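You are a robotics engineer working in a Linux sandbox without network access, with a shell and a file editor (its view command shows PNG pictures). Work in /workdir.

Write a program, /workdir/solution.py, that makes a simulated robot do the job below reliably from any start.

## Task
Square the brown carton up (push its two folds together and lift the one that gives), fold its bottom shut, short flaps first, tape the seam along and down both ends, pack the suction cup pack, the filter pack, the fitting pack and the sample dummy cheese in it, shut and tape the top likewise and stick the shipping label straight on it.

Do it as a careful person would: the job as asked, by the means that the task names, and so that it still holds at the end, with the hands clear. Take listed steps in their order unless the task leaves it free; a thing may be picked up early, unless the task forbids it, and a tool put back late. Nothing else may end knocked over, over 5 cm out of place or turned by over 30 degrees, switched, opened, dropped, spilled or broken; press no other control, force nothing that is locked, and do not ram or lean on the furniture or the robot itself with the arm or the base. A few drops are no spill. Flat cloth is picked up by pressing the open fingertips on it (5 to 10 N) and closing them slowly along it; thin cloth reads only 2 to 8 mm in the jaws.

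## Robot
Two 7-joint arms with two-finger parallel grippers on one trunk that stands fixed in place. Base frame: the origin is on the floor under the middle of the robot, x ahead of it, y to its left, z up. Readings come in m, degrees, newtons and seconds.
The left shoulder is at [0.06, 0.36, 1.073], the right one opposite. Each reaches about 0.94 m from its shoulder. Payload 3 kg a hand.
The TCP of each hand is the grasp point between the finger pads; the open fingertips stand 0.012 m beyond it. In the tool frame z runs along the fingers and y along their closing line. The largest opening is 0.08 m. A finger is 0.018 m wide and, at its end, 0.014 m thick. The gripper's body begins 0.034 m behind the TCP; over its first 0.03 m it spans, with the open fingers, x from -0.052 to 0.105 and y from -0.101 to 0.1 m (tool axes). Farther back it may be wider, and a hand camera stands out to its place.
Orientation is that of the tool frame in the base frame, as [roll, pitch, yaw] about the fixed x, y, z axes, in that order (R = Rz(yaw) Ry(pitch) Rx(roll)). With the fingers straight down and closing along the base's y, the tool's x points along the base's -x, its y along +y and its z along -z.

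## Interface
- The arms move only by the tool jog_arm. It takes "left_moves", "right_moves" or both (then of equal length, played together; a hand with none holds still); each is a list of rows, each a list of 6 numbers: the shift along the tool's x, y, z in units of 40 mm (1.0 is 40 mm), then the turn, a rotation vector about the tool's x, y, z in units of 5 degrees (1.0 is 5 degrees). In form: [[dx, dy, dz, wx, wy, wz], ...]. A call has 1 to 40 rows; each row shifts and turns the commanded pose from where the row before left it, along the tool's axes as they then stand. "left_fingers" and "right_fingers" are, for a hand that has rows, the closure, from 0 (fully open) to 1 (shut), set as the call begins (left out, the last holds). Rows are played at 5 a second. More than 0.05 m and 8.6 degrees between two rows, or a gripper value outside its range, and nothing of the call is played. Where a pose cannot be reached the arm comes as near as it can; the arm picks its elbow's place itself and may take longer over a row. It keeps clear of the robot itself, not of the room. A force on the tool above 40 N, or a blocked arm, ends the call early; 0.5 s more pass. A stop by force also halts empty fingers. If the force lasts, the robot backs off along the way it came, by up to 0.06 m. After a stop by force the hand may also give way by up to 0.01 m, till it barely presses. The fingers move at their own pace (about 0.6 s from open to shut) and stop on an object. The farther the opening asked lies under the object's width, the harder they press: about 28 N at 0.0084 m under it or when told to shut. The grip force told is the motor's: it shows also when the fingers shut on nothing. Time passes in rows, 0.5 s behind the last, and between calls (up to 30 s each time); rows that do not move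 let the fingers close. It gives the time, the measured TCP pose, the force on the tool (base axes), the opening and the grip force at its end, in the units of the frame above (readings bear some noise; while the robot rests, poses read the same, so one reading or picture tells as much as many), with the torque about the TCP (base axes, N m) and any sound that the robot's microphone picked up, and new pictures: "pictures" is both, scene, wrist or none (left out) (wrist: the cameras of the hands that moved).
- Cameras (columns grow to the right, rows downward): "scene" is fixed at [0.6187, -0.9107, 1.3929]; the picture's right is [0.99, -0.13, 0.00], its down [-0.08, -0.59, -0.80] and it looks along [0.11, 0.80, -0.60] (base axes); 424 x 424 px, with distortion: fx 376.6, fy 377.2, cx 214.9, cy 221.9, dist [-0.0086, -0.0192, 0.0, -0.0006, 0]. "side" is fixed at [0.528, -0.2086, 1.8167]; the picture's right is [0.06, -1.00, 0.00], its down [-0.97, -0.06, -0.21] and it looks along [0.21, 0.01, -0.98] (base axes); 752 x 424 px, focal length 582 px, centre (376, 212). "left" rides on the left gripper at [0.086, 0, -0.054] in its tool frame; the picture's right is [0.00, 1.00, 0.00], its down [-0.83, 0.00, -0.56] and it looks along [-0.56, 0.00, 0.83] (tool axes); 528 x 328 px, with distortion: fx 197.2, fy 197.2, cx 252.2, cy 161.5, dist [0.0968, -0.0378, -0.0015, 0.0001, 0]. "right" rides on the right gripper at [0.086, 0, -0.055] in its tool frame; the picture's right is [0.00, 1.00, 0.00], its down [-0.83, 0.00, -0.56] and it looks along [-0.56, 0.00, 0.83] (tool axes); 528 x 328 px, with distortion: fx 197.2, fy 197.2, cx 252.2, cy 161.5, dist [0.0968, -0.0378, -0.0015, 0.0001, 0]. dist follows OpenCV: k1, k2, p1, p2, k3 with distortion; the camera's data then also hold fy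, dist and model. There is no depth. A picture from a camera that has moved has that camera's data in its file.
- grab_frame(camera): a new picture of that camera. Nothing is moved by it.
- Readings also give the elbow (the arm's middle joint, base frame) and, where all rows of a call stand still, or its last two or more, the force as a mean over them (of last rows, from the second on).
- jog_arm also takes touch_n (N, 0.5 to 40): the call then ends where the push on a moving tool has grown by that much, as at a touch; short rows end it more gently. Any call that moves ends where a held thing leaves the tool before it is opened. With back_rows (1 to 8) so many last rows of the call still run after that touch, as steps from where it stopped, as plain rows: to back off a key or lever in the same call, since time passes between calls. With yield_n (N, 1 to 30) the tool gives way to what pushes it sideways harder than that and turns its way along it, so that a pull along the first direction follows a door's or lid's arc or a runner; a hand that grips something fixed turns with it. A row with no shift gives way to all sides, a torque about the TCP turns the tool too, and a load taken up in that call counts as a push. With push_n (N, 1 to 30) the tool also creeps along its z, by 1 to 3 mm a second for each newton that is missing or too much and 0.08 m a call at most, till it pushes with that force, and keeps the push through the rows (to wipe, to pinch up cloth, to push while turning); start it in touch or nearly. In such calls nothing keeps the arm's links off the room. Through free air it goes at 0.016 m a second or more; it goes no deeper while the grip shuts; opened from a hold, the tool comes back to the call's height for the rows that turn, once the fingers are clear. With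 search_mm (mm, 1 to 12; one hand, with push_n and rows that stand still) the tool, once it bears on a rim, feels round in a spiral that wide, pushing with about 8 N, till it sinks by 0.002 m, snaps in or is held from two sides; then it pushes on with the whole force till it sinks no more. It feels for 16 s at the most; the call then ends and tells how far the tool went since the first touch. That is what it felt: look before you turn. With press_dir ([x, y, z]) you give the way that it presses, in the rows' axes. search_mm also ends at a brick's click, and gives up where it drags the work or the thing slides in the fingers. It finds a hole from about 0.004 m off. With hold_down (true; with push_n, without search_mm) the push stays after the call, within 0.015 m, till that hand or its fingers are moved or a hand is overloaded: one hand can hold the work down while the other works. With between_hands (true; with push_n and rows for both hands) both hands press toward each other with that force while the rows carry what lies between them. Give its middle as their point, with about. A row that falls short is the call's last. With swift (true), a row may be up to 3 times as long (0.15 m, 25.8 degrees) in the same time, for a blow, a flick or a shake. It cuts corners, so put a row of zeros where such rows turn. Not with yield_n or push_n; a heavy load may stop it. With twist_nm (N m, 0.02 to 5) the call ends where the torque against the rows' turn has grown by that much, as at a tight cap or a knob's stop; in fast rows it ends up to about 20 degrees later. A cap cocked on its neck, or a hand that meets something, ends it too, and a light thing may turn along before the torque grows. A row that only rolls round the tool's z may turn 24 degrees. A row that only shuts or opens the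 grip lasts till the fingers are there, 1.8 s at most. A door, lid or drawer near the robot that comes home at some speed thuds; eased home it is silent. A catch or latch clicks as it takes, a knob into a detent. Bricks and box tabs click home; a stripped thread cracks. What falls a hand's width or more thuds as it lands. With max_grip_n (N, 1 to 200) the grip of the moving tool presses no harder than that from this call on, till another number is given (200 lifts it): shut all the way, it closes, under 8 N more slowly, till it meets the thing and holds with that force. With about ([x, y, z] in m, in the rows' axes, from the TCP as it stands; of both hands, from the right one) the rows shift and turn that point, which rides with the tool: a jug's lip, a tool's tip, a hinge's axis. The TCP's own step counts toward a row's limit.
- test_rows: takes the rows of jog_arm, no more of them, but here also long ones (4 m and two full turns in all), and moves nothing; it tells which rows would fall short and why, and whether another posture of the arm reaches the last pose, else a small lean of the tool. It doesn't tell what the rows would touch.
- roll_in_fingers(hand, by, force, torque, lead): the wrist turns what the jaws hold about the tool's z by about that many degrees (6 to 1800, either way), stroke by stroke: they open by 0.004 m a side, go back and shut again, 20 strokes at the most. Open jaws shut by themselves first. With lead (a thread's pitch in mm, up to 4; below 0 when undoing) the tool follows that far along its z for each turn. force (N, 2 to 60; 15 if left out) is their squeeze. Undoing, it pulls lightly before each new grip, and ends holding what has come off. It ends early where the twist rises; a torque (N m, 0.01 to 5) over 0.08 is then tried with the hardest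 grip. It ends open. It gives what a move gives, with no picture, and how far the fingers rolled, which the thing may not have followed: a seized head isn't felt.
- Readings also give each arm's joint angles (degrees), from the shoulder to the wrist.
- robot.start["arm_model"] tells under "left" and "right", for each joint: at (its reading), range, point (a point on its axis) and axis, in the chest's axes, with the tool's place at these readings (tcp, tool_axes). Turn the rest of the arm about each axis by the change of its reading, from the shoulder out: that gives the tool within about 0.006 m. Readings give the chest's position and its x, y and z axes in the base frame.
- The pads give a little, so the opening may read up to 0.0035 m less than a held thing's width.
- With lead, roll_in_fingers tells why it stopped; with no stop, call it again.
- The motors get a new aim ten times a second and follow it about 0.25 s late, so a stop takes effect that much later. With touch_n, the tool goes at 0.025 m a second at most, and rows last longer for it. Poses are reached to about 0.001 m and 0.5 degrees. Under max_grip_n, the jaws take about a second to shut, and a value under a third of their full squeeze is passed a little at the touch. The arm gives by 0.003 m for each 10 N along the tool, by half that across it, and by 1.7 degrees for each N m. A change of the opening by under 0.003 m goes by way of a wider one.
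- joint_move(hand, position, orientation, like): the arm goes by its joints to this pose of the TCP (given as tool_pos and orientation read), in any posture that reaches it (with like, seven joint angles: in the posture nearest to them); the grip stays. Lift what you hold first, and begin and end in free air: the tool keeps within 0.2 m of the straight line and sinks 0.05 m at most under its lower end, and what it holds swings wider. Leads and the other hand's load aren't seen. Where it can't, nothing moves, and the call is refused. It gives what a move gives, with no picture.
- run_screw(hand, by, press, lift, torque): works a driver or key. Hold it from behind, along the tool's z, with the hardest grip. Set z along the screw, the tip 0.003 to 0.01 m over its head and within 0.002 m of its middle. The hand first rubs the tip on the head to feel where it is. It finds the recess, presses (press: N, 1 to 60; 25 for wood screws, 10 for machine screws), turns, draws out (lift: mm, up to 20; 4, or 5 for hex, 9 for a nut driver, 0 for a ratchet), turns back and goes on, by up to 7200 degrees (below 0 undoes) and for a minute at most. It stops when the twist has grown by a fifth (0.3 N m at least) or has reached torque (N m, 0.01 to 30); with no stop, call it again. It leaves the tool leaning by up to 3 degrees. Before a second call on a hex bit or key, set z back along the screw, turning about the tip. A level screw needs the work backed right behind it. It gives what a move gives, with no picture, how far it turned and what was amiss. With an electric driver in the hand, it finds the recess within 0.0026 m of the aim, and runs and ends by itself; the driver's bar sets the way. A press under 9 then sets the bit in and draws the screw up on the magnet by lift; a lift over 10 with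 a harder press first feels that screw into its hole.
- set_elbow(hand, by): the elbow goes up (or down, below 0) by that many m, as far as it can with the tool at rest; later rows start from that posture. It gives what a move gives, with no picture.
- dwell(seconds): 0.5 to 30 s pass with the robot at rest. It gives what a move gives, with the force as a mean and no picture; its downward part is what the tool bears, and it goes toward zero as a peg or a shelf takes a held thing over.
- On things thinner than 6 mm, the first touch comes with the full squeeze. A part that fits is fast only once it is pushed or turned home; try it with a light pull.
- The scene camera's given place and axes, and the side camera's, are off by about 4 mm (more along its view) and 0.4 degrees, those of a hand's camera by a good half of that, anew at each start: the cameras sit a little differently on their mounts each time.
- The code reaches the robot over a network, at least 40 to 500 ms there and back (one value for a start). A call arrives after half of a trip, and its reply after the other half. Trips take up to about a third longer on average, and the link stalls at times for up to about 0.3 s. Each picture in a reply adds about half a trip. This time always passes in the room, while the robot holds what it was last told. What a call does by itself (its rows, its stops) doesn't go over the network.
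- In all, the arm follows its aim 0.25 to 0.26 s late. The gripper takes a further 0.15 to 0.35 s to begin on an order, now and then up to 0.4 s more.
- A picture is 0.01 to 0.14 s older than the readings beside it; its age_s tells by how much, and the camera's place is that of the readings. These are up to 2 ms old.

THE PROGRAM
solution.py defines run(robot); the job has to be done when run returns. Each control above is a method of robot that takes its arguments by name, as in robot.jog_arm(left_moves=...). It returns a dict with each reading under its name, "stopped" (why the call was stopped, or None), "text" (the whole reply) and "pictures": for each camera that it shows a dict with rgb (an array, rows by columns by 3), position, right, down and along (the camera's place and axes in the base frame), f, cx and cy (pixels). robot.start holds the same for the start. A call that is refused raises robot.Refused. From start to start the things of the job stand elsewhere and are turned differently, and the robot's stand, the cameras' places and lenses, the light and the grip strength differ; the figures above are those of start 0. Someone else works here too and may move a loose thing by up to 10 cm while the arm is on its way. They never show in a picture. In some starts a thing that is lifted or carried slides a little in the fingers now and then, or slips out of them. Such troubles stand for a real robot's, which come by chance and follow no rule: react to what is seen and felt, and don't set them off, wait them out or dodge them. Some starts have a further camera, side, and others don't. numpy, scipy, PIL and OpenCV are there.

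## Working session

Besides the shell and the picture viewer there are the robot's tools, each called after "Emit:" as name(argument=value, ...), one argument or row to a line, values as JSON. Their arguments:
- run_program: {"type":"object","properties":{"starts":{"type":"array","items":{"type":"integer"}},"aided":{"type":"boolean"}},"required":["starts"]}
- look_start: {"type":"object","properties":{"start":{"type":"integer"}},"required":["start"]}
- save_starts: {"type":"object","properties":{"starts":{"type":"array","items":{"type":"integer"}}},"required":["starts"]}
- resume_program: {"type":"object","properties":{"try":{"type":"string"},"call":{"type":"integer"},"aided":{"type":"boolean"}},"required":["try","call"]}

Start 0 reads:
time: 0.0
left_tool_pos: [0.5217, 0.184, 0.9994]
left_orientation: [-180.0, 0.0, -180.0]
left_contact_force: [-0.2, -0.5, 0.3]
left_ft_torque: [-0.02, -0.03, 0.02]
left_grip_width: 0.0802
left_grasp_force: 0.0
left_joint angles: [15.0, -3.9, 5.8, 134.5, 0.5, 49.4, 20.4]
left_elbow: [0.1144, 0.3345, 1.3936]
right_tool_pos: [0.5015, -0.3004, 0.9834]
right_orientation: [-180.0, 0.0, -180.0]
right_contact_force: [-0.6, 0.3, 0.7]
right_ft_torque: [-0.02, -0.01, -0.02]
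right_grip_width: 0.0801
right_grasp_force: 0.1
right_joint angles: [3.1, -10.4, 4.6, 144.5, 1.1, 45.9, 6.9]
right_elbow: [0.0811, -0.353, 1.3993]
chest position: [0.0, 0.0, 1.0731]
chest axes: [[1.0, -0.0004, 0.0], [0.0004, 1.0, 0.0], [0.0, 0.0, 1.0]]
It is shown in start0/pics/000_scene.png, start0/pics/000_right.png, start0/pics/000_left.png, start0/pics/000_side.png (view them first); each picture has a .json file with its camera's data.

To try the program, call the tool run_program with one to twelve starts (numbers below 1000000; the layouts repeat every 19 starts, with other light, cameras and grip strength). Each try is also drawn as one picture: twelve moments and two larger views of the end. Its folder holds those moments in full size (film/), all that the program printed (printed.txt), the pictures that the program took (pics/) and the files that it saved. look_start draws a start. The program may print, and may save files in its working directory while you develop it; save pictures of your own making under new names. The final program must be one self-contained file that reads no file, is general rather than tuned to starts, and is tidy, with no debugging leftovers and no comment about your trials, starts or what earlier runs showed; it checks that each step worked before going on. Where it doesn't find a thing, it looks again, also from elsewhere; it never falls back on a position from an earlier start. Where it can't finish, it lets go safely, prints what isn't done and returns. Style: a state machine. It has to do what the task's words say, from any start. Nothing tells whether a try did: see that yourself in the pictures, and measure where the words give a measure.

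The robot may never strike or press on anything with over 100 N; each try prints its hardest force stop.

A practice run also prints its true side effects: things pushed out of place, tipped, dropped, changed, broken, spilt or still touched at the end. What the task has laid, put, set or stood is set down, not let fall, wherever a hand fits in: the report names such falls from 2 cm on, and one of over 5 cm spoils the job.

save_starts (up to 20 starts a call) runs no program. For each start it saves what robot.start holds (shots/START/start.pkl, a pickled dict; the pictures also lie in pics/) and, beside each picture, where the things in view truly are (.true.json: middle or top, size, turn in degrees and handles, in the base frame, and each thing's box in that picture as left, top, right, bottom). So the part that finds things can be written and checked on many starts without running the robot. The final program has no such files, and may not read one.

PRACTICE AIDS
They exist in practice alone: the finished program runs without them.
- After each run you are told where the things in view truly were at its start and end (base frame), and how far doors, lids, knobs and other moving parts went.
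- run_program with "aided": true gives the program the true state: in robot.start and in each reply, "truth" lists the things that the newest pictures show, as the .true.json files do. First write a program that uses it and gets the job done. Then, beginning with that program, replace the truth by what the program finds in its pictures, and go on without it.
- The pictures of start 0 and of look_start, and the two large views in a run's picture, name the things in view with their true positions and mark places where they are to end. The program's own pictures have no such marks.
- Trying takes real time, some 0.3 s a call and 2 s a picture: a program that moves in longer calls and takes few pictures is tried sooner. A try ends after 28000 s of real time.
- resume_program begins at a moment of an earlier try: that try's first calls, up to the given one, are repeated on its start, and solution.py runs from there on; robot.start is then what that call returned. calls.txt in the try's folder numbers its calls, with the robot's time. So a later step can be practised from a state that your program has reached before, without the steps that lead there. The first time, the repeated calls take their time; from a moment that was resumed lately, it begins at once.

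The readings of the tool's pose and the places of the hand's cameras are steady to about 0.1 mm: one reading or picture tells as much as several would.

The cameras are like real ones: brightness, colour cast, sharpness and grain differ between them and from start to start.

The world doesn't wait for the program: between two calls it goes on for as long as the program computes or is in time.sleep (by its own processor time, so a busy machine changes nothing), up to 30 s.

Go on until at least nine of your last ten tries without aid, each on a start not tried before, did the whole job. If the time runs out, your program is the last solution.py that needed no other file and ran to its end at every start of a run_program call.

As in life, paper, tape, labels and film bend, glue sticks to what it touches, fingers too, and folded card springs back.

```bash
cd /workdir; ls -laR . | head -60; nproc; free -g; python3 -c "import sys, numpy, scipy, cv2, PIL; print(sys.version, numpy.__version__, scipy.__version__, cv2.__version__, PIL.__version__)"
```

```text
.:
total 16
drwxr-xr-x  4 agent agent 4096 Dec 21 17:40 .
drwxr-xr-x 22 root  root  4096 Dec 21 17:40 ..
drwxr-xr-x  2 agent agent 4096 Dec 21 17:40 pics
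drwxr-xr-x  3 agent agent 4096 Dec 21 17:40 start0

./pics:
total 8
drwxr-xr-x 2 agent agent 4096 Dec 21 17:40 .
drwxr-xr-x 4 agent agent 4096 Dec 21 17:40 ..

./start0:
total 12
drwxr-xr-x 3 agent agent 4096 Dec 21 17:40 .
drwxr-xr-x 4 agent agent 4096 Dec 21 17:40 ..
drwxr-xr-x 2 agent agent 4096 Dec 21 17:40 pics

./start0/pics:
total 1176
drwxr-xr-x 2 agent agent   4096 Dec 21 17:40 .
drwxr-xr-x 3 agent agent   4096 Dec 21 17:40 ..
-rw-r--r-- 1 agent agent    275 Jan  1  1970 000_left.json
-rw-r--r-- 1 agent agent 241050 Jan  1  1970 000_left.png
-rw-r--r-- 1 agent agent    275 Jan  1  1970 000_right.json
-rw-r--r-- 1 agent agent 236142 Jan  1  1970 000_right.png
-rw-r--r-- 1 agent agent    275 Jan  1  1970 000_scene.json
-rw-r--r-- 1 agent agent 283768 Jan  1  1970 000_scene.png
-rw-r--r-- 1 agent agent    198 Jan  1  1970 000_side.json
-rw-r--r-- 1 agent agent 411090 Jan  1  1970 000_side.png
2
               total        used        free      shared  buff/cache   available
Mem:               3           0           3           0           0           3
Swap:              0           0           0
3.13.15 (main, Aug  5 2026, 12:25:43) [GCC 15.3.0] 2.3.5 1.16.1 4.12.0 12.3.0
```

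View /workdir/start0/pics/000_scene.png

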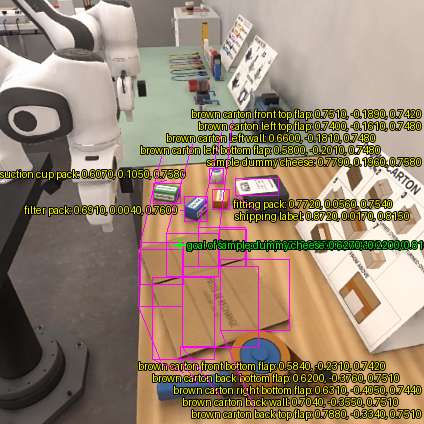

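View /workdir/start0/pics/000_side.png

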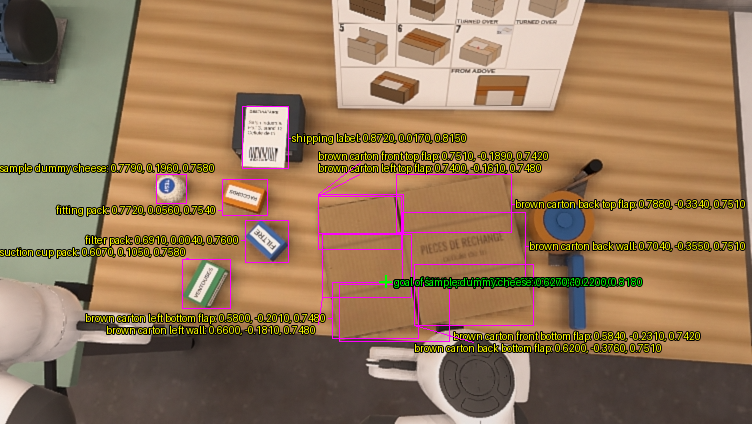

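View /workdir/start0/pics/000_left.png

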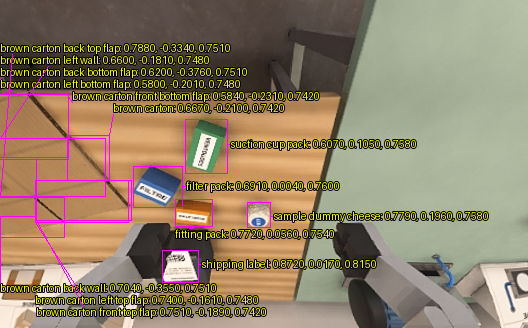

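View /workdir/start0/pics/000_right.png

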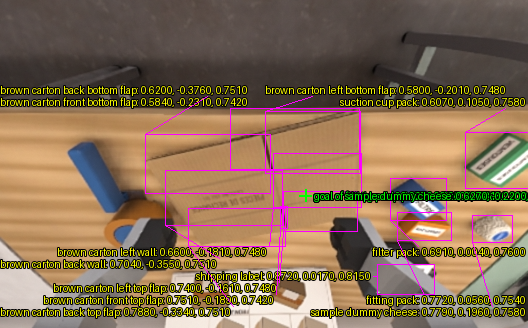

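Emit:
save_starts(
  starts=[0,1,2,3,4,5,6,7,8,9,10,11,12,13,14,15,16,17,18],
)

```text
shots/0: start.pkl, pics/000_scene.true.json, pics/000_right.true.json, pics/000_left.true.json, pics/000_side.true.json
shots/1: start.pkl, pics/000_scene.true.json, pics/000_right.true.json, pics/000_left.true.json, pics/000_side.true.json
shots/2: start.pkl, pics/000_scene.true.json, pics/000_right.true.json, pics/000_left.true.json, pics/000_side.true.json
shots/3: start.pkl, pics/000_scene.true.json, pics/000_right.true.json, pics/000_left.true.json, pics/000_side.true.json
shots/4: start.pkl, pics/000_scene.true.json, pics/000_right.true.json, pics/000_left.true.json, pics/000_side.true.json
shots/5: start.pkl, pics/000_scene.true.json, pics/000_right.true.json, pics/000_left.true.json, pics/000_side.true.json
shots/6: start.pkl, pics/000_scene.true.json, pics/000_right.true.json, pics/000_left.true.json, pics/000_side.true.json
shots/7: start.pkl, pics/000_scene.true.json, pics/000_right.true.json, pics/000_left.true.json, pics/000_side.true.json
shots/8: start.pkl, pics/000_scene.true.json, pics/000_right.true.json, pics/000_left.true.json, pics/000_side.true.json
shots/9: start.pkl, pics/000_scene.true.json, pics/000_right.true.json, pics/000_left.true.json, pics/000_side.true.json
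shots/10: start.pkl, pics/000_scene.true.json, pics/000_right.true.json, pics/000_left.true.json, pics/000_side.true.json
shots/11: start.pkl, pics/000_scene.true.json, pics/000_right.true.json, pics/000_left.true.json, pics/000_side.true.json
shots/12: start.pkl, pics/000_scene.true.json, pics/000_right.true.json, pics/000_left.true.json, pics/000_side.true.json
shots/13: start.pkl, pics/000_scene.true.json, pics/000_right.true.json, pics/000_left.true.json, pics/000_side.true.json
shots/14: start.pkl, pics/000_scene.true.json, pics/000_right.true.json, pics/000_left.true.json, pics/000_side.true.json
shots/15: start.pkl, pics/000_scene.true.json, pics/000_right.true.json, pics/000_left.true.json, pics/000_side.true.json
shots/16: start.pkl, pics/000_scene.true.json, pics/000_right.true.json, pics/000_left.true.json, pics/000_side.true.json
shots/17: start.pkl, pics/000_scene.true.json, pics/000_right.true.json, pics/000_left.true.json, pics/000_side.true.json
shots/18: start.pkl, pics/000_scene.true.json, pics/000_right.true.json, pics/000_left.true.json, pics/000_side.true.json
```

```bash
cd /workdir; cat start0/pics/*.json; ls -R shots | head -40
```

```text
{"position": [0.4354, 0.1847, 1.0538], "right": [0.0008, 1.0, -0.0015], "down": [0.8271, 0.0001, 0.5621], "along": [0.5621, -0.0017, -0.8271], "f": 197.2, "cx": 252.2, "cy": 161.5, "fy": 197.2, "dist": [0.0968, -0.0378, -0.0015, 0.0001, 0], "model": "radial", "age_s": 0.056}{"position": [0.4151, -0.3003, 1.0383], "right": [0.001, 1.0, -0.0019], "down": [0.8271, 0.0002, 0.5621], "along": [0.5621, -0.0021, -0.8271], "f": 197.2, "cx": 252.2, "cy": 161.5, "fy": 197.2, "dist": [0.0968, -0.0378, -0.0015, 0.0001, 0], "model": "radial", "age_s": 0.049}{"position": [0.6187, -0.9107, 1.3929], "right": [0.991, -0.1341, 0.0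], "down": [-0.0798, -0.5897, -0.8037], "along": [0.1078, 0.7964, -0.5951], "f": 376.6, "cx": 214.9, "cy": 221.9, "fy": 377.2, "dist": [-0.0086, -0.0192, 0.0, -0.0006, 0], "model": "radial", "age_s": 0.051}{"position": [0.528, -0.2086, 1.8167], "right": [0.0613, -0.9981, 0.0], "down": [-0.9749, -0.0599, -0.2146], "along": [0.2142, 0.0131, -0.9767], "f": 582.5, "cx": 376.0, "cy": 212.0, "age_s": 0.043}shots:
0
1
10
11
12
13
14
15
16
17
18
2
3
4
5
6
7
8
9

shots/0:
pics
start.pkl

shots/0/pics:
000_left.json
000_left.png
000_left.true.json
000_right.json
000_right.png
000_right.true.json
000_scene.json
000_scene.png
000_scene.true.json
000_side.json
000_side.png
000_side.true.json

shots/1:
```

```bash
cd /workdir; cat shots/0/pics/000_side.true.json; echo; python3 -c "
import pickle
d=pickle.load(open('shots/0/start.pkl','rb'))
for k,v in d.items():
    if k=='pictures':
        for c,p in v.items(): print(c,{a:(b if a!='rgb' else b.shape) for a,b in p.items()})
    else: print(k,':',v)
"
```

```text
{"time_s": 0.0, "things": [{"name": "brown carton", "centre": [0.667, -0.21, 0.742], "size": [0.21, 0.096, 0.004], "yaw": -76.0, "tilt": 0, "foot_top_z": [0.74, 0.743]}, {"name": "suction cup pack", "centre": [0.607, 0.105, 0.758], "size": [0.075, 0.046, 0.036], "yaw": -22.0, "tilt": 0, "foot_top_z": [0.74, 0.776], "box": [182, 259, 230, 308]}, {"name": "brown carton inside", "top": [0.627, -0.22, 0.818], "size": [0.198, 0.138], "yaw": -76.0}, {"name": "filter pack", "centre": [0.691, 0.004, 0.76], "size": [0.062, 0.042, 0.04], "yaw": 52.0, "tilt": 0, "foot_top_z": [0.74, 0.78], "box": [245, 220, 288, 262]}, {"name": "fitting pack", "centre": [0.772, 0.056, 0.754], "size": [0.07, 0.044, 0.028], "yaw": 77.0, "tilt": 0, "foot_top_z": [0.74, 0.768], "box": [222, 179, 267, 215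]}, {"name": "sample dummy cheese", "centre": [0.779, 0.196, 0.758], "size": [0.05, 0.05, 0.036], "yaw": -177.0, "tilt": 0, "foot_top_z": [0.74, 0.776], "box": [156, 174, 186, 203]}, {"name": "shipping label", "centre": [0.872, 0.017, 0.815], "size": [0.076, 0.114, 0.0], "yaw": -88.0, "tilt": 0, "foot_top_z": [0.814, 0.816], "box": [242, 106, 288, 168]}, {"name": "brown carton front bottom flap", "centre": [0.584, -0.231, 0.742], "handles": [[0.547, -0.205, 0.742]], "moves": "turns", "axis": [-0.24, 0.97, 0.0], "pivot": [0.621, -0.222, 0.742], "now": 0.0, "shut_open": [90.0, 0.0], "box": [339, 284, 449, 341]}, {"name": "brown carton left bottom flap", "centre": [0.58, -0.201, 0.748], "handles": [[0.557, -0.231, 0.749]], "moves": "turns", "axis": [0.24, -0.97, 0.03], "pivot": [0.617, -0.192, 0.748], "now": 0.0, "shut_open": [90.0, 0.0], "box": [332, 282, 418, 338]}, {"name": "brown carton back bottom flap", "centre": [0.62, -0.376, 0.751], "handles": [[0.6, -0.417, 0.751]], "moves": "turns", "axis": [0.24, -0.97, 0.0], "pivot": [0.657, -0.367, 0.751], "now": 0.0, "shut_open": [90.0, 0.0], "box": [414, 264, 533, 325]}, {"name": "brown carton right bottom flap", "centre": [0.631, -0.405, 0.744], "handles": [[0.597, -0.389, 0.744]], "moves": "turns", "axis": [-0.24, 0.97, -0.03], "pivot": [0.668, -0.395, 0.744], "now": -0.0, "shut_open": [90.0, 0.0]}, {"name": "brown carton left wall", "centre": [0.66, -0.181, 0.748], "moves": "turns", "axis": [-0.97, -0.24, 0.0], "pivot": [0.678, -0.254, 0.749], "now": 2.0, "shut_open": [90.0, 0.0], "box": [322, 234, 411, 297]}, {"name": "brown carton back wall", "centre": [0.704, -0.355, 0.751], "moves": "turns", "axis": [-0.97, -0.24, 0.0], "pivot": [0.729, -0.457, 0.749], "now": 178.0, "shut_open": [90.0, 0.0], "box": [402, 212, 525, 285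]}, {"name": "brown carton left top flap", "centre": [0.74, -0.161, 0.748], "handles": [[0.769, -0.154, 0.748]], "moves": "turns", "axis": [-0.24, 0.97, -0.03], "pivot": [0.703, -0.17, 0.748], "now": 0.0, "shut_open": [90.0, 0.0], "box": [318, 196, 401, 249]}, {"name": "brown carton front top flap", "centre": [0.751, -0.189, 0.742], "handles": [[0.78, -0.182, 0.742]], "moves": "turns", "axis": [0.24, -0.97, 0.0], "pivot": [0.714, -0.198, 0.742], "now": 0.0, "shut_open": [90.0, 0.0], "box": [318, 194, 403, 233]}, {"name": "brown carton back top flap", "centre": [0.788, -0.334, 0.751], "handles": [[0.817, -0.327, 0.751]], "moves": "turns", "axis": [-0.24, 0.97, 0.0], "pivot": [0.751, -0.344, 0.751], "now": 0.0, "shut_open": [90.0, 0.0], "box": [396, 174, 511, 232]}]}
stopped : None
text : time: 0.0
left_tool_pos: [0.5217, 0.184, 0.9994]
left_orientation: [-180.0, 0.0, -180.0]
left_contact_force: [-0.2, -0.5, 0.3]
left_ft_torque: [-0.02, -0.03, 0.02]
left_grip_width: 0.0802
left_grasp_force: 0.0
left_joint angles: [15.0, -3.9, 5.8, 134.5, 0.5, 49.4, 20.4]
left_elbow: [0.1144, 0.3345, 1.3936]
right_tool_pos: [0.5015, -0.3004, 0.9834]
right_orientation: [-180.0, 0.0, -180.0]
right_contact_force: [-0.6, 0.3, 0.7]
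right_ft_torque: [-0.02, -0.01, -0.02]
right_grip_width: 0.0801
right_grasp_force: 0.1
right_joint angles: [3.1, -10.4, 4.6, 144.5, 1.1, 45.9, 6.9]
right_elbow: [0.0811, -0.353, 1.3993]
chest position: [0.0, 0.0, 1.0731]
chest axes: [[1.0, -0.0004, 0.0], [0.0004, 1.0, 0.0], [0.0, 0.0, 1.0]]
time : 0.0
left_tool_pos : [0.5217, 0.184, 0.9994]
left_orientation : [-180.0, 0.0, -180.0]
left_contact_force : [-0.2, -0.5, 0.3]
left_ft_torque : [-0.02, -0.03, 0.02]
left_grip_width : 0.0802
left_grasp_force : 0.0
left_joint angles : [15.0, -3.9, 5.8, 134.5, 0.5, 49.4, 20.4]
left_elbow : [0.1144, 0.3345, 1.3936]
right_tool_pos : [0.5015, -0.3004, 0.9834]
right_orientation : [-180.0, 0.0, -180.0]
right_contact_force : [-0.6, 0.3, 0.7]
right_ft_torque : [-0.02, -0.01, -0.02]
right_grip_width : 0.0801
right_grasp_force : 0.1
right_joint angles : [3.1, -10.4, 4.6, 144.5, 1.1, 45.9, 6.9]
right_elbow : [0.0811, -0.353, 1.3993]
chest position : [0.0, 0.0, 1.0731]
chest axes : [[1.0, -0.0004, 0.0], [0.0004, 1.0, 0.0], [0.0, 0.0, 1.0]]
scene {'position': array([ 0.6187, -0.9107,  1.3929]), 'right': array([ 0.991 , -0.1341,  0.    ]), 'down': array([-0.0798, -0.5897, -0.8037]), 'along': array([ 0.1078,  0.7964, -0.5951]), 'f': 376.6, 'cx': 214.9, 'cy': 221.9, 'fy': 377.2, 'dist': array([-0.0086, -0.0192,  0.    , -0.0006,  0.    ]), 'model': 'radial', 'age_s': 0.051, 'rgb': (424, 424, 3)}
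right {'position': array([ 0.4151, -0.3003,  1.0383]), 'right': array([ 0.001 ,  1.    , -0.0019]), 'down': array([8.271e-01, 2.000e-04, 5.621e-01]), 'along': array([ 0.5621, -0.0021, -0.8271]), 'f': 197.2, 'cx': 252.2, 'cy': 161.5, 'fy': 197.2, 'dist': array([ 0.0968, -0.0378, -0.0015,  0.0001,  0.    ]), 'model': 'radial', 'age_s': 0.049, 'rgb': (328, 528, 3)}
left {'position': array([0.4354, 0.1847, 1.0538]), 'right': array([ 8.0e-04,  1.0e+00, -1.5e-03]), 'down': array([8.271e-01, 1.000e-04, 5.621e-01]), 'along': array([ 0.5621, -0.0017, -0.8271]), 'f': 197.2, 'cx': 252.2, 'cy': 161.5, 'fy': 197.2, 'dist': array([ 0.0968, -0.0378, -0.0015,  0.0001,  0.    ]), 'model': 'radial', 'age_s': 0.056, 'rgb': (328, 528, 3)}
side {'position': array([ 0.528 , -0.2086,  1.8167]), 'right': array([ 0.0613, -0.9981,  0.    ]), 'down': array([-0.9749, -0.0599, -0.2146]), 'along': array([ 0.2142,  0.0131, -0.9767]), 'f': 582.5, 'cx': 376.0, 'cy': 212.0, 'age_s': 0.043, 'rgb': (424, 752, 3)}
arm_model : {'left': {'at': [14.96, -3.91, 5.84, 134.53, 0.52, 49.37, 20.43], 'range': [[-164.0, 164.0], [-99.0, 99.0], [-164.0, 164.0], [6.0, 174.0], [-164.0, 164.0], [-33.0, 179.0], [-209.0, 119.0]], 'point': [[0.06, 0.36, 0.0], [0.06, 0.36, 0.0], [0.0392, 0.3656, 0.3153], [0.1161, 0.3363, 0.3209], [0.4392, 0.215, 0.1334], [0.4392, 0.215, 0.1334], [0.5217, 0.1843, 0.0264]], 'axis': [[0.0, 0.0, -1.0], [0.2582, 0.9661, 0.0], [0.0658, -0.0176, -0.9977], [0.355, 0.9348, 0.0069], [-0.711, 0.2652, 0.6513], [0.3495, 0.937, 0.0], [0.0001, -0.0001, 1.0]], 'slides': [False, False, False, False, False, False, False], 'tcp': [0.5217, 0.1843, -0.0736], 'tool_axes': [[-1.0, 0.0004, 0.0001], [0.0004, 1.0, 0.0001], [-0.0001, 0.0001, -1.0]]}, 'right': {'at': [3.15, -10.36, 4.57, 144.46, 1.15, 45.87, 6.87], 'range':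 [[-164.0, 164.0], [-99.0, 99.0], [-164.0, 164.0], [6.0, 174.0], [-164.0, 164.0], [-33.0, 179.0], [-209.0, 119.0]], 'point': [[0.06, -0.36, 0.0], [0.06, -0.36, 0.0], [0.0032, -0.3631, 0.3108], [0.0837, -0.3521, 0.3256], [0.4142, -0.3108, 0.1175], [0.4142, -0.3108, 0.1175], [0.5015, -0.3003, 0.0105]], 'axis': [[0.0, 0.0, 1.0], [-0.0549, 0.9985, 0.0], [-0.1796, -0.0099, 0.9837], [-0.133, 0.991, -0.0143], [0.7127, 0.0856, -0.6962], [-0.1192, 0.9929, 0.0], [0.0, 0.0, -1.0]], 'slides': [False, False, False, False, False, False, False], 'tcp': [0.5015, -0.3003, -0.0895], 'tool_axes': [[-1.0, 0.0004, 0.0], [0.0004, 1.0, 0.0], [0.0, 0.0, -1.0]]}}
```

```bash
cd /workdir; mkdir -p v; python3 -c "
from PIL import Image
im=Image.open('shots/0/pics/000_side.png'); im.resize((im.width*2,im.height*2),Image.LANCZOS).save('v/a.png')
im=Image.open('shots/0/pics/000_scene.png'); im.resize((im.width*3,im.height*3),Image.LANCZOS).save('v/b.png')
"
```

```text
(no output)
```

View /workdir/v/a.png

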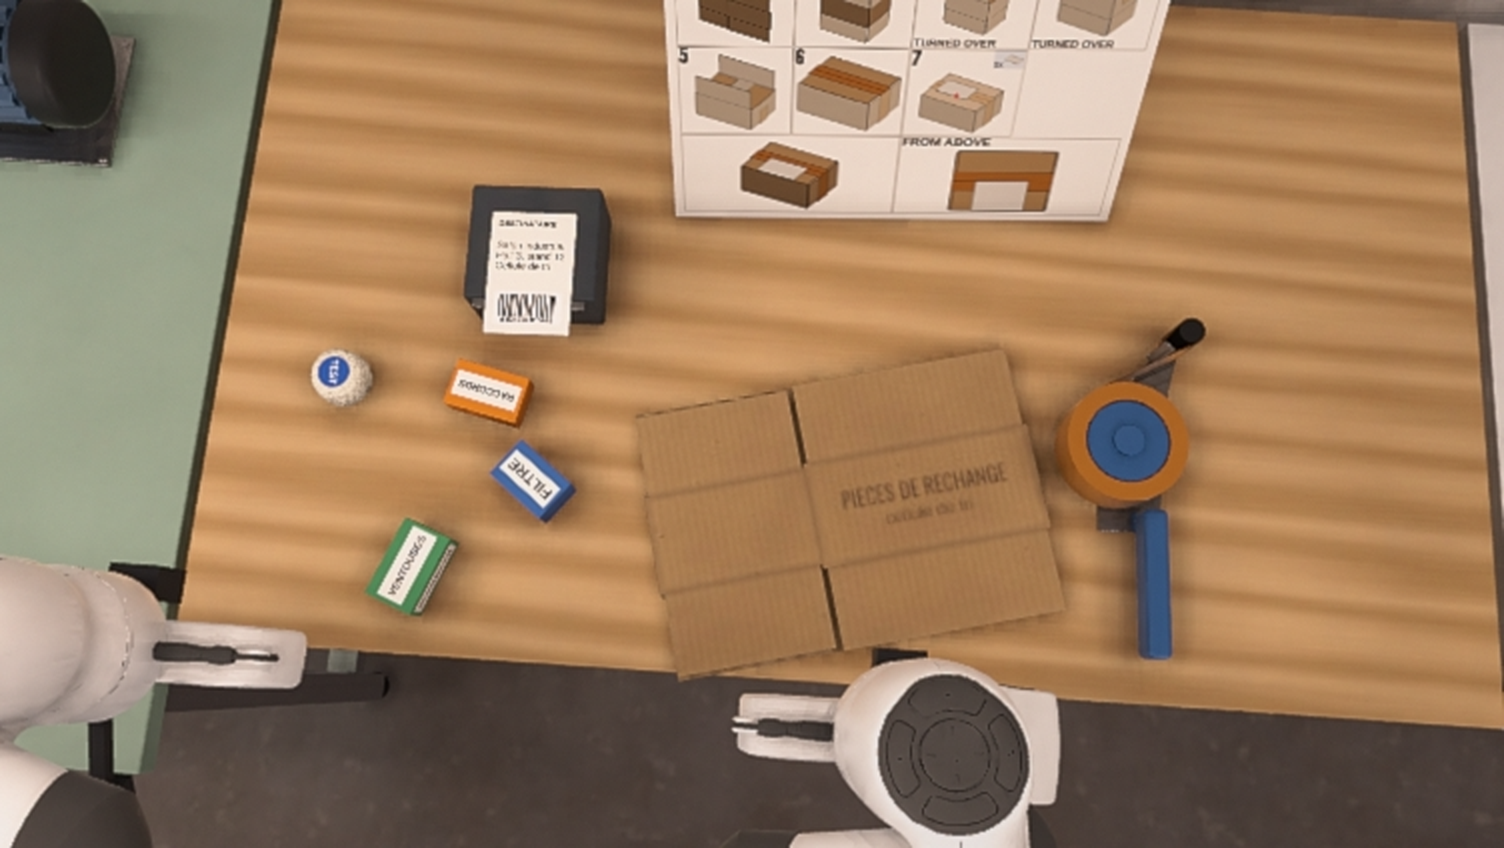

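View /workdir/v/b.png

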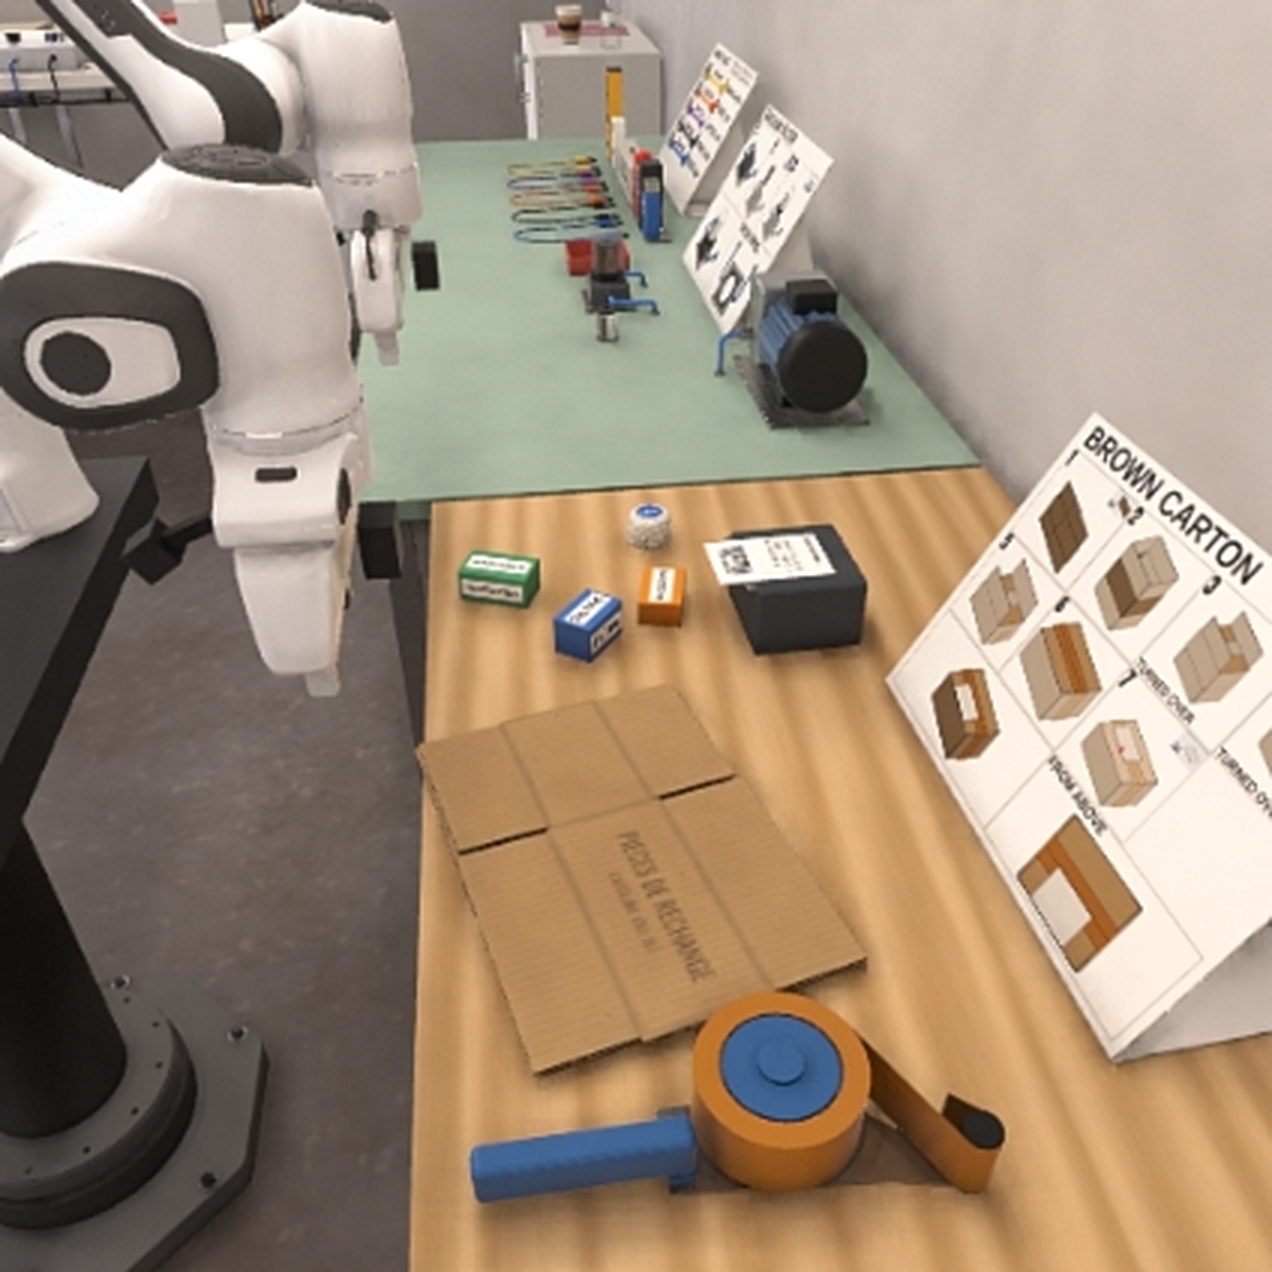

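```bash
cd /workdir; python3 -c "
from PIL import Image
import json
for part,(a,b) in enumerate([(0,6),(6,12),(12,19)]):
    W=Image.new('RGB',(752*2,424*4))
    for i,s in enumerate(range(a,b)):
        im=Image.open(f'shots/{s}/pics/000_side.png'); W.paste(im,((i%2)*752,(i//2)*424))
    W.crop((0,0,1504,424*((b-a+1)//2))).save(f'v/m{part}.png')
for s in range(19):
    T={}
    for c in ['side','scene','left','right']:
        for t in json.load(open(f'shots/{s}/pics/000_{c}.true.json'))['things']: T[t['name']]=t
    print(s, *[(n.split()[-2] if 'pack' in n else n.split()[-1], t.get('centre',t.get('top')), t.get('size'), t.get('yaw')) for n,t in T.items() if 'flap' not in n and 'wall' not in n],sep='\n   ')
" | head -170
```

```text
0
   ('carton', [0.667, -0.21, 0.742], [0.21, 0.096, 0.004], -76.0)
   ('cup', [0.607, 0.105, 0.758], [0.075, 0.046, 0.036], -22.0)
   ('inside', [0.627, -0.22, 0.818], [0.198, 0.138], -76.0)
   ('filter', [0.691, 0.004, 0.76], [0.062, 0.042, 0.04], 52.0)
   ('fitting', [0.772, 0.056, 0.754], [0.07, 0.044, 0.028], 77.0)
   ('cheese', [0.779, 0.196, 0.758], [0.05, 0.05, 0.036], -177.0)
   ('label', [0.872, 0.017, 0.815], [0.076, 0.114, 0.0], -88.0)
1
   ('carton', [0.696, -0.245, 0.742], [0.21, 0.096, 0.004], -85.0)
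   ('cup', [0.585, -0.003, 0.758], [0.075, 0.046, 0.036], -155.0)
   ('inside', [0.654, -0.249, 0.818], [0.198, 0.138], -85.0)
   ('filter', [0.667, 0.215, 0.76], [0.062, 0.042, 0.04], -136.0)
   ('fitting', [0.721, 0.115, 0.754], [0.07, 0.044, 0.028], -179.0)
   ('cheese', [0.691, -0.071, 0.758], [0.05, 0.05, 0.036], -44.0)
   ('label', [0.898, 0.049, 0.815], [0.076, 0.114, 0.0], -59.0)
   ('feeder', [0.92, 0.062, 0.777], [0.12, 0.118, 0.075], -59.0)
2
   ('carton', [0.665, -0.135, 0.742], [0.21, 0.096, 0.004], -91.0)
   ('cup', [0.629, 0.198, 0.758], [0.075, 0.046, 0.036], 148.0)
   ('inside', [0.623, -0.134, 0.818], [0.198, 0.138], -91.0)
   ('filter', [0.646, 0.057, 0.76], [0.062, 0.042, 0.04], 95.0)
   ('fitting', [0.74, 0.186, 0.754], [0.07, 0.044, 0.028], 160.0)
   ('cheese', [0.776, 0.021, 0.758], [0.05, 0.05, 0.036], -95.0)
   ('label', [0.87, 0.115, 0.815], [0.076, 0.114, 0.0], -90.0)
3
   ('carton', [0.727, -0.324, 0.742], [0.21, 0.096, 0.004], -89.0)
   ('cup', [0.686, 0.18, 0.758], [0.075, 0.046, 0.036], -13.0)
   ('inside', [0.685, -0.324, 0.818], [0.198, 0.138], -89.0)
   ('filter', [0.685, -0.067, 0.76], [0.062, 0.042, 0.04], 39.0)
   ('fitting', [0.615, 0.025, 0.754], [0.07, 0.044, 0.028], 11.0)
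   ('cheese', [0.865, -0.163, 0.758], [0.05, 0.05, 0.036], 12.0)
   ('label', [0.866, 0.069, 0.815], [0.076, 0.114, 0.0], -90.0)
   ('feeder', [0.892, 0.069, 0.777], [0.12, 0.118, 0.075], -90.0)
4
   ('carton', [0.765, -0.155, 0.742], [0.21, 0.096, 0.004], -90.0)
   ('cup', [0.804, 0.127, 0.758], [0.075, 0.046, 0.036], -67.0)
   ('inside', [0.723, -0.155, 0.818], [0.198, 0.138], -90.0)
   ('filter', [0.618, 0.145, 0.76], [0.062, 0.042, 0.04], 139.0)
   ('fitting', [0.732, 0.249, 0.754], [0.07, 0.044, 0.028], -126.0)
   ('cheese', [0.737, 0.01, 0.758], [0.05, 0.05, 0.036], -75.0)
   ('label', [0.92, 0.115, 0.815], [0.076, 0.114, 0.0], -90.0)
5
   ('carton', [0.792, -0.293, 0.742], [0.21, 0.096, 0.004], -117.0)
   ('cup', [0.705, -0.095, 0.758], [0.075, 0.046, 0.036], 110.0)
   ('inside', [0.754, -0.274, 0.818], [0.198, 0.138], -117.0)
   ('filter', [0.836, -0.098, 0.76], [0.062, 0.042, 0.04], -46.0)
   ('fitting', [0.708, 0.104, 0.754], [0.07, 0.044, 0.028], 67.0)
   ('cheese', [0.659, 0.009, 0.758], [0.05, 0.05, 0.036], -37.0)
   ('label', [0.825, 0.05, 0.815], [0.076, 0.114, 0.0], -64.0)
6
   ('carton', [0.665, -0.257, 0.742], [0.21, 0.096, 0.004], -95.0)
   ('cup', [0.634, -0.067, 0.758], [0.075, 0.046, 0.036], 103.0)
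   ('inside', [0.623, -0.254, 0.818], [0.198, 0.138], -95.0)
   ('filter', [0.664, 0.062, 0.76], [0.062, 0.042, 0.04], -31.0)
   ('fitting', [0.847, 0.071, 0.754], [0.07, 0.044, 0.028], 32.0)
   ('cheese', [0.689, 0.159, 0.758], [0.05, 0.05, 0.036], 175.0)
   ('label', [0.824, -0.052, 0.815], [0.076, 0.114, 0.0], -95.0)
   ('feeder', [0.85, -0.054, 0.777], [0.12, 0.118, 0.075], -95.0)
7
   ('carton', [0.704, -0.207, 0.742], [0.21, 0.096, 0.004], -58.0)
   ('cup', [0.599, 0.212, 0.758], [0.075, 0.046, 0.036], 96.0)
   ('inside', [0.668, -0.229, 0.818], [0.198, 0.138], -58.0)
   ('filter', [0.658, -0.037, 0.76], [0.062, 0.042, 0.04], 18.0)
   ('fitting', [0.664, 0.085, 0.754], [0.07, 0.044, 0.028], -16.0)
   ('cheese', [0.765, 0.033, 0.758], [0.05, 0.05, 0.036], 11.0)
   ('label', [0.894, 0.159, 0.815], [0.076, 0.114, 0.0], -115.0)
   ('feeder', [0.917, 0.148, 0.777], [0.12, 0.118, 0.075], -115.0)
8
   ('carton', [0.665, -0.262, 0.742], [0.21, 0.096, 0.004], -52.0)
   ('cup', [0.64, 0.188, 0.758], [0.075, 0.046, 0.036], -123.0)
   ('inside', [0.631, -0.287, 0.818], [0.198, 0.138], -52.0)
   ('filter', [0.684, 0.03, 0.76], [0.062, 0.042, 0.04], 83.0)
   ('fitting', [0.778, 0.196, 0.754], [0.07, 0.044, 0.028], 148.0)
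   ('cheese', [0.794, -0.097, 0.758], [0.05, 0.05, 0.036], 168.0)
   ('label', [0.852, 0.049, 0.815], [0.076, 0.114, 0.0], -98.0)
   ('feeder', [0.878, 0.045, 0.777], [0.12, 0.118, 0.075], -98.0)
9
   ('carton', [0.695, -0.123, 0.742], [0.21, 0.096, 0.004], -72.0)
   ('cup', [0.607, 0.221, 0.758], [0.075, 0.046, 0.036], -87.0)
   ('inside', [0.655, -0.136, 0.818], [0.198, 0.138], -72.0)
   ('filter', [0.799, 0.219, 0.76], [0.062, 0.042, 0.04], -42.0)
   ('fitting', [0.73, 0.109, 0.754], [0.07, 0.044, 0.028], -4.0)
   ('cheese', [0.602, 0.067, 0.758], [0.05, 0.05, 0.036], -93.0)
   ('label', [0.907, 0.152, 0.815], [0.076, 0.114, 0.0], -114.0)
   ('gun', [0.757, -0.485, 0.769], [0.307, 0.125, 0.058], 17.0)
10
   ('carton', [0.691, -0.274, 0.742], [0.21, 0.096, 0.004], -76.0)
   ('cup', [0.808, 0.021, 0.758], [0.075, 0.046, 0.036], -81.0)
   ('inside', [0.65, -0.284, 0.818], [0.198, 0.138], -76.0)
   ('filter', [0.668, -0.082, 0.76], [0.062, 0.042, 0.04], 155.0)
   ('fitting', [0.733, 0.198, 0.754], [0.07, 0.044, 0.028], -6.0)
   ('cheese', [0.707, -0.002, 0.758], [0.05, 0.05, 0.036], 12.0)
   ('label', [0.92, -0.097, 0.815], [0.076, 0.114, 0.0], -50.0)
11
   ('carton', [0.686, -0.232, 0.742], [0.21, 0.096, 0.004], -72.0)
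   ('cup', [0.782, 0.138, 0.758], [0.075, 0.046, 0.036], 78.0)
   ('inside', [0.646, -0.246, 0.818], [0.198, 0.138], -72.0)
   ('filter', [0.713, -0.043, 0.76], [0.062, 0.042, 0.04], 80.0)
   ('fitting', [0.865, -0.016, 0.754], [0.07, 0.044, 0.028], 12.0)
   ('cheese', [0.652, 0.159, 0.758], [0.05, 0.05, 0.036], -41.0)
   ('label', [0.891, 0.094, 0.815], [0.076, 0.114, 0.0], -93.0)
   ('feeder', [0.916, 0.093, 0.777], [0.12, 0.118, 0.075], -93.0)
12
   ('carton', [0.642, -0.248, 0.742], [0.21, 0.096, 0.004], -76.0)
   ('cup', [0.665, 0.19, 0.758], [0.075, 0.046, 0.036], 158.0)
   ('inside', [0.601, -0.258, 0.818], [0.198, 0.138], -76.0)
   ('filter', [0.655, -0.024, 0.76], [0.062, 0.042, 0.04], -115.0)
   ('fitting', [0.665, 0.096, 0.754], [0.07, 0.044, 0.028], -35.0)
   ('cheese', [0.743, -0.059, 0.758], [0.05, 0.05, 0.036], 159.0)
   ('label', [0.868, -0.026, 0.815], [0.076, 0.114, 0.0], -95.0)
13
   ('carton', [0.671, -0.153, 0.742], [0.21, 0.096, 0.004], -91.0)
   ('cup', [0.651, 0.007, 0.758], [0.075, 0.046, 0.036], 170.0)
   ('inside', [0.629, -0.152, 0.818], [0.198, 0.138], -91.0)
   ('filter', [0.662, 0.101, 0.76], [0.062, 0.042, 0.04], 3.0)
   ('fitting', [0.707, 0.179, 0.754], [0.07, 0.044, 0.028], -33.0)
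   ('cheese', [0.82, 0.076, 0.758], [0.05, 0.05, 0.036], 52.0)
   ('label', [0.898, 0.205, 0.815], [0.076, 0.114, 0.0], -73.0)
14
   ('carton', [0.771, -0.292, 0.742], [0.21, 0.096, 0.004], -80.0)
   ('cup', [0.607, 0.098, 0.758], [0.075, 0.046, 0.036], 118.0)
   ('inside', [0.73, -0.299, 0.818], [0.198, 0.138], -80.0)
   ('filter', [0.666, -0.034, 0.76], [0.062, 0.042, 0.04], 58.0)
   ('fitting', [0.809, -0.08, 0.754], [0.07, 0.044, 0.028], -12.0)
   ('cheese', [0.725, 0.051, 0.758], [0.05, 0.05, 0.036], 159.0)
   ('label', [0.916, 0.072, 0.815], [0.076, 0.114, 0.0], -99.0)
15
   ('carton', [0.764, -0.225, 0.742], [0.21, 0.096, 0.004], -88.0)
   ('cup', [0.646, -0.059, 0.758], [0.075, 0.046, 0.036], 93.0)
   ('inside', [0.721, -0.226, 0.818], [0.198, 0.138], -88.0)
   ('filter', [0.608, 0.171, 0.76], [0.062, 0.042, 0.04], -109.0)
   ('fitting', [0.691, 0.106, 0.754], [0.07, 0.044, 0.028], -179.0)
   ('cheese', [0.827, 0.176, 0.758], [0.05, 0.05, 0.036], -112.0)
   ('label', [0.902, 0.055, 0.815], [0.076, 0.114, 0.0], -105.0)
16
   ('cup', [0.695, 0.247, 0.758], [0.075, 0.046, 0.036], -66.0)
   ('inside', [0.7, -0.203, 0.818], [0.198, 0.138], -118.0)
   ('filter', [0.811, -0.056, 0.76], [0.062, 0.042, 0.04], -48.0)
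   ('fitting', [0.693, -0.029, 0.754], [0.07, 0.044, 0.028], 65.0)
   ('cheese', [0.776, 0.063, 0.758], [0.05, 0.05, 0.036], -62.0)
   ('label', [0.869, 0.128, 0.815], [0.076, 0.114, 0.0], -101.0)
17
   ('carton', [0.681, -0.142, 0.742], [0.21, 0.096, 0.004], -52.0)
   ('cup', [0.679, 0.108, 0.758], [0.075, 0.046, 0.036], -149.0)
   ('inside', [0.648, -0.168, 0.818], [0.198, 0.138], -52.0)
   ('filter', [0.581, 0.072, 0.76], [0.062, 0.042, 0.04], -57.0)
   ('fitting', [0.727, 0.279, 0.754], [0.07, 0.044, 0.028], 126.0)
   ('cheese', [0.794, 0.072, 0.758], [0.05, 0.05, 0.036], -120.0)
   ('label', [0.921, 0.101, 0.815], [0.076, 0.114, 0.0], -82.0)
   ('gun', [0.81, -0.512, 0.769], [0.307, 0.125, 0.058], 30.0)
18
   ('carton', [0.715, -0.205, 0.742], [0.21, 0.096, 0.004], -90.0)
   ('cup', [0.605, 0.125, 0.758], [0.075, 0.046, 0.036], -86.0)
   ('inside', [0.673, -0.205, 0.818], [0.198, 0.138], -90.0)
   ('filter', [0.592, -0.041, 0.76], [0.062, 0.042, 0.04], 154.0)
   ('fitting', [0.694, 0.083, 0.754], [0.07, 0.044, 0.028], -85.0)
   ('cheese', [0.772, -0.041, 0.758], [0.05, 0.05, 0.036], 162.0)
   ('label', [0.87, 0.065, 0.815], [0.076, 0.114, 0.0], -90.0)
```

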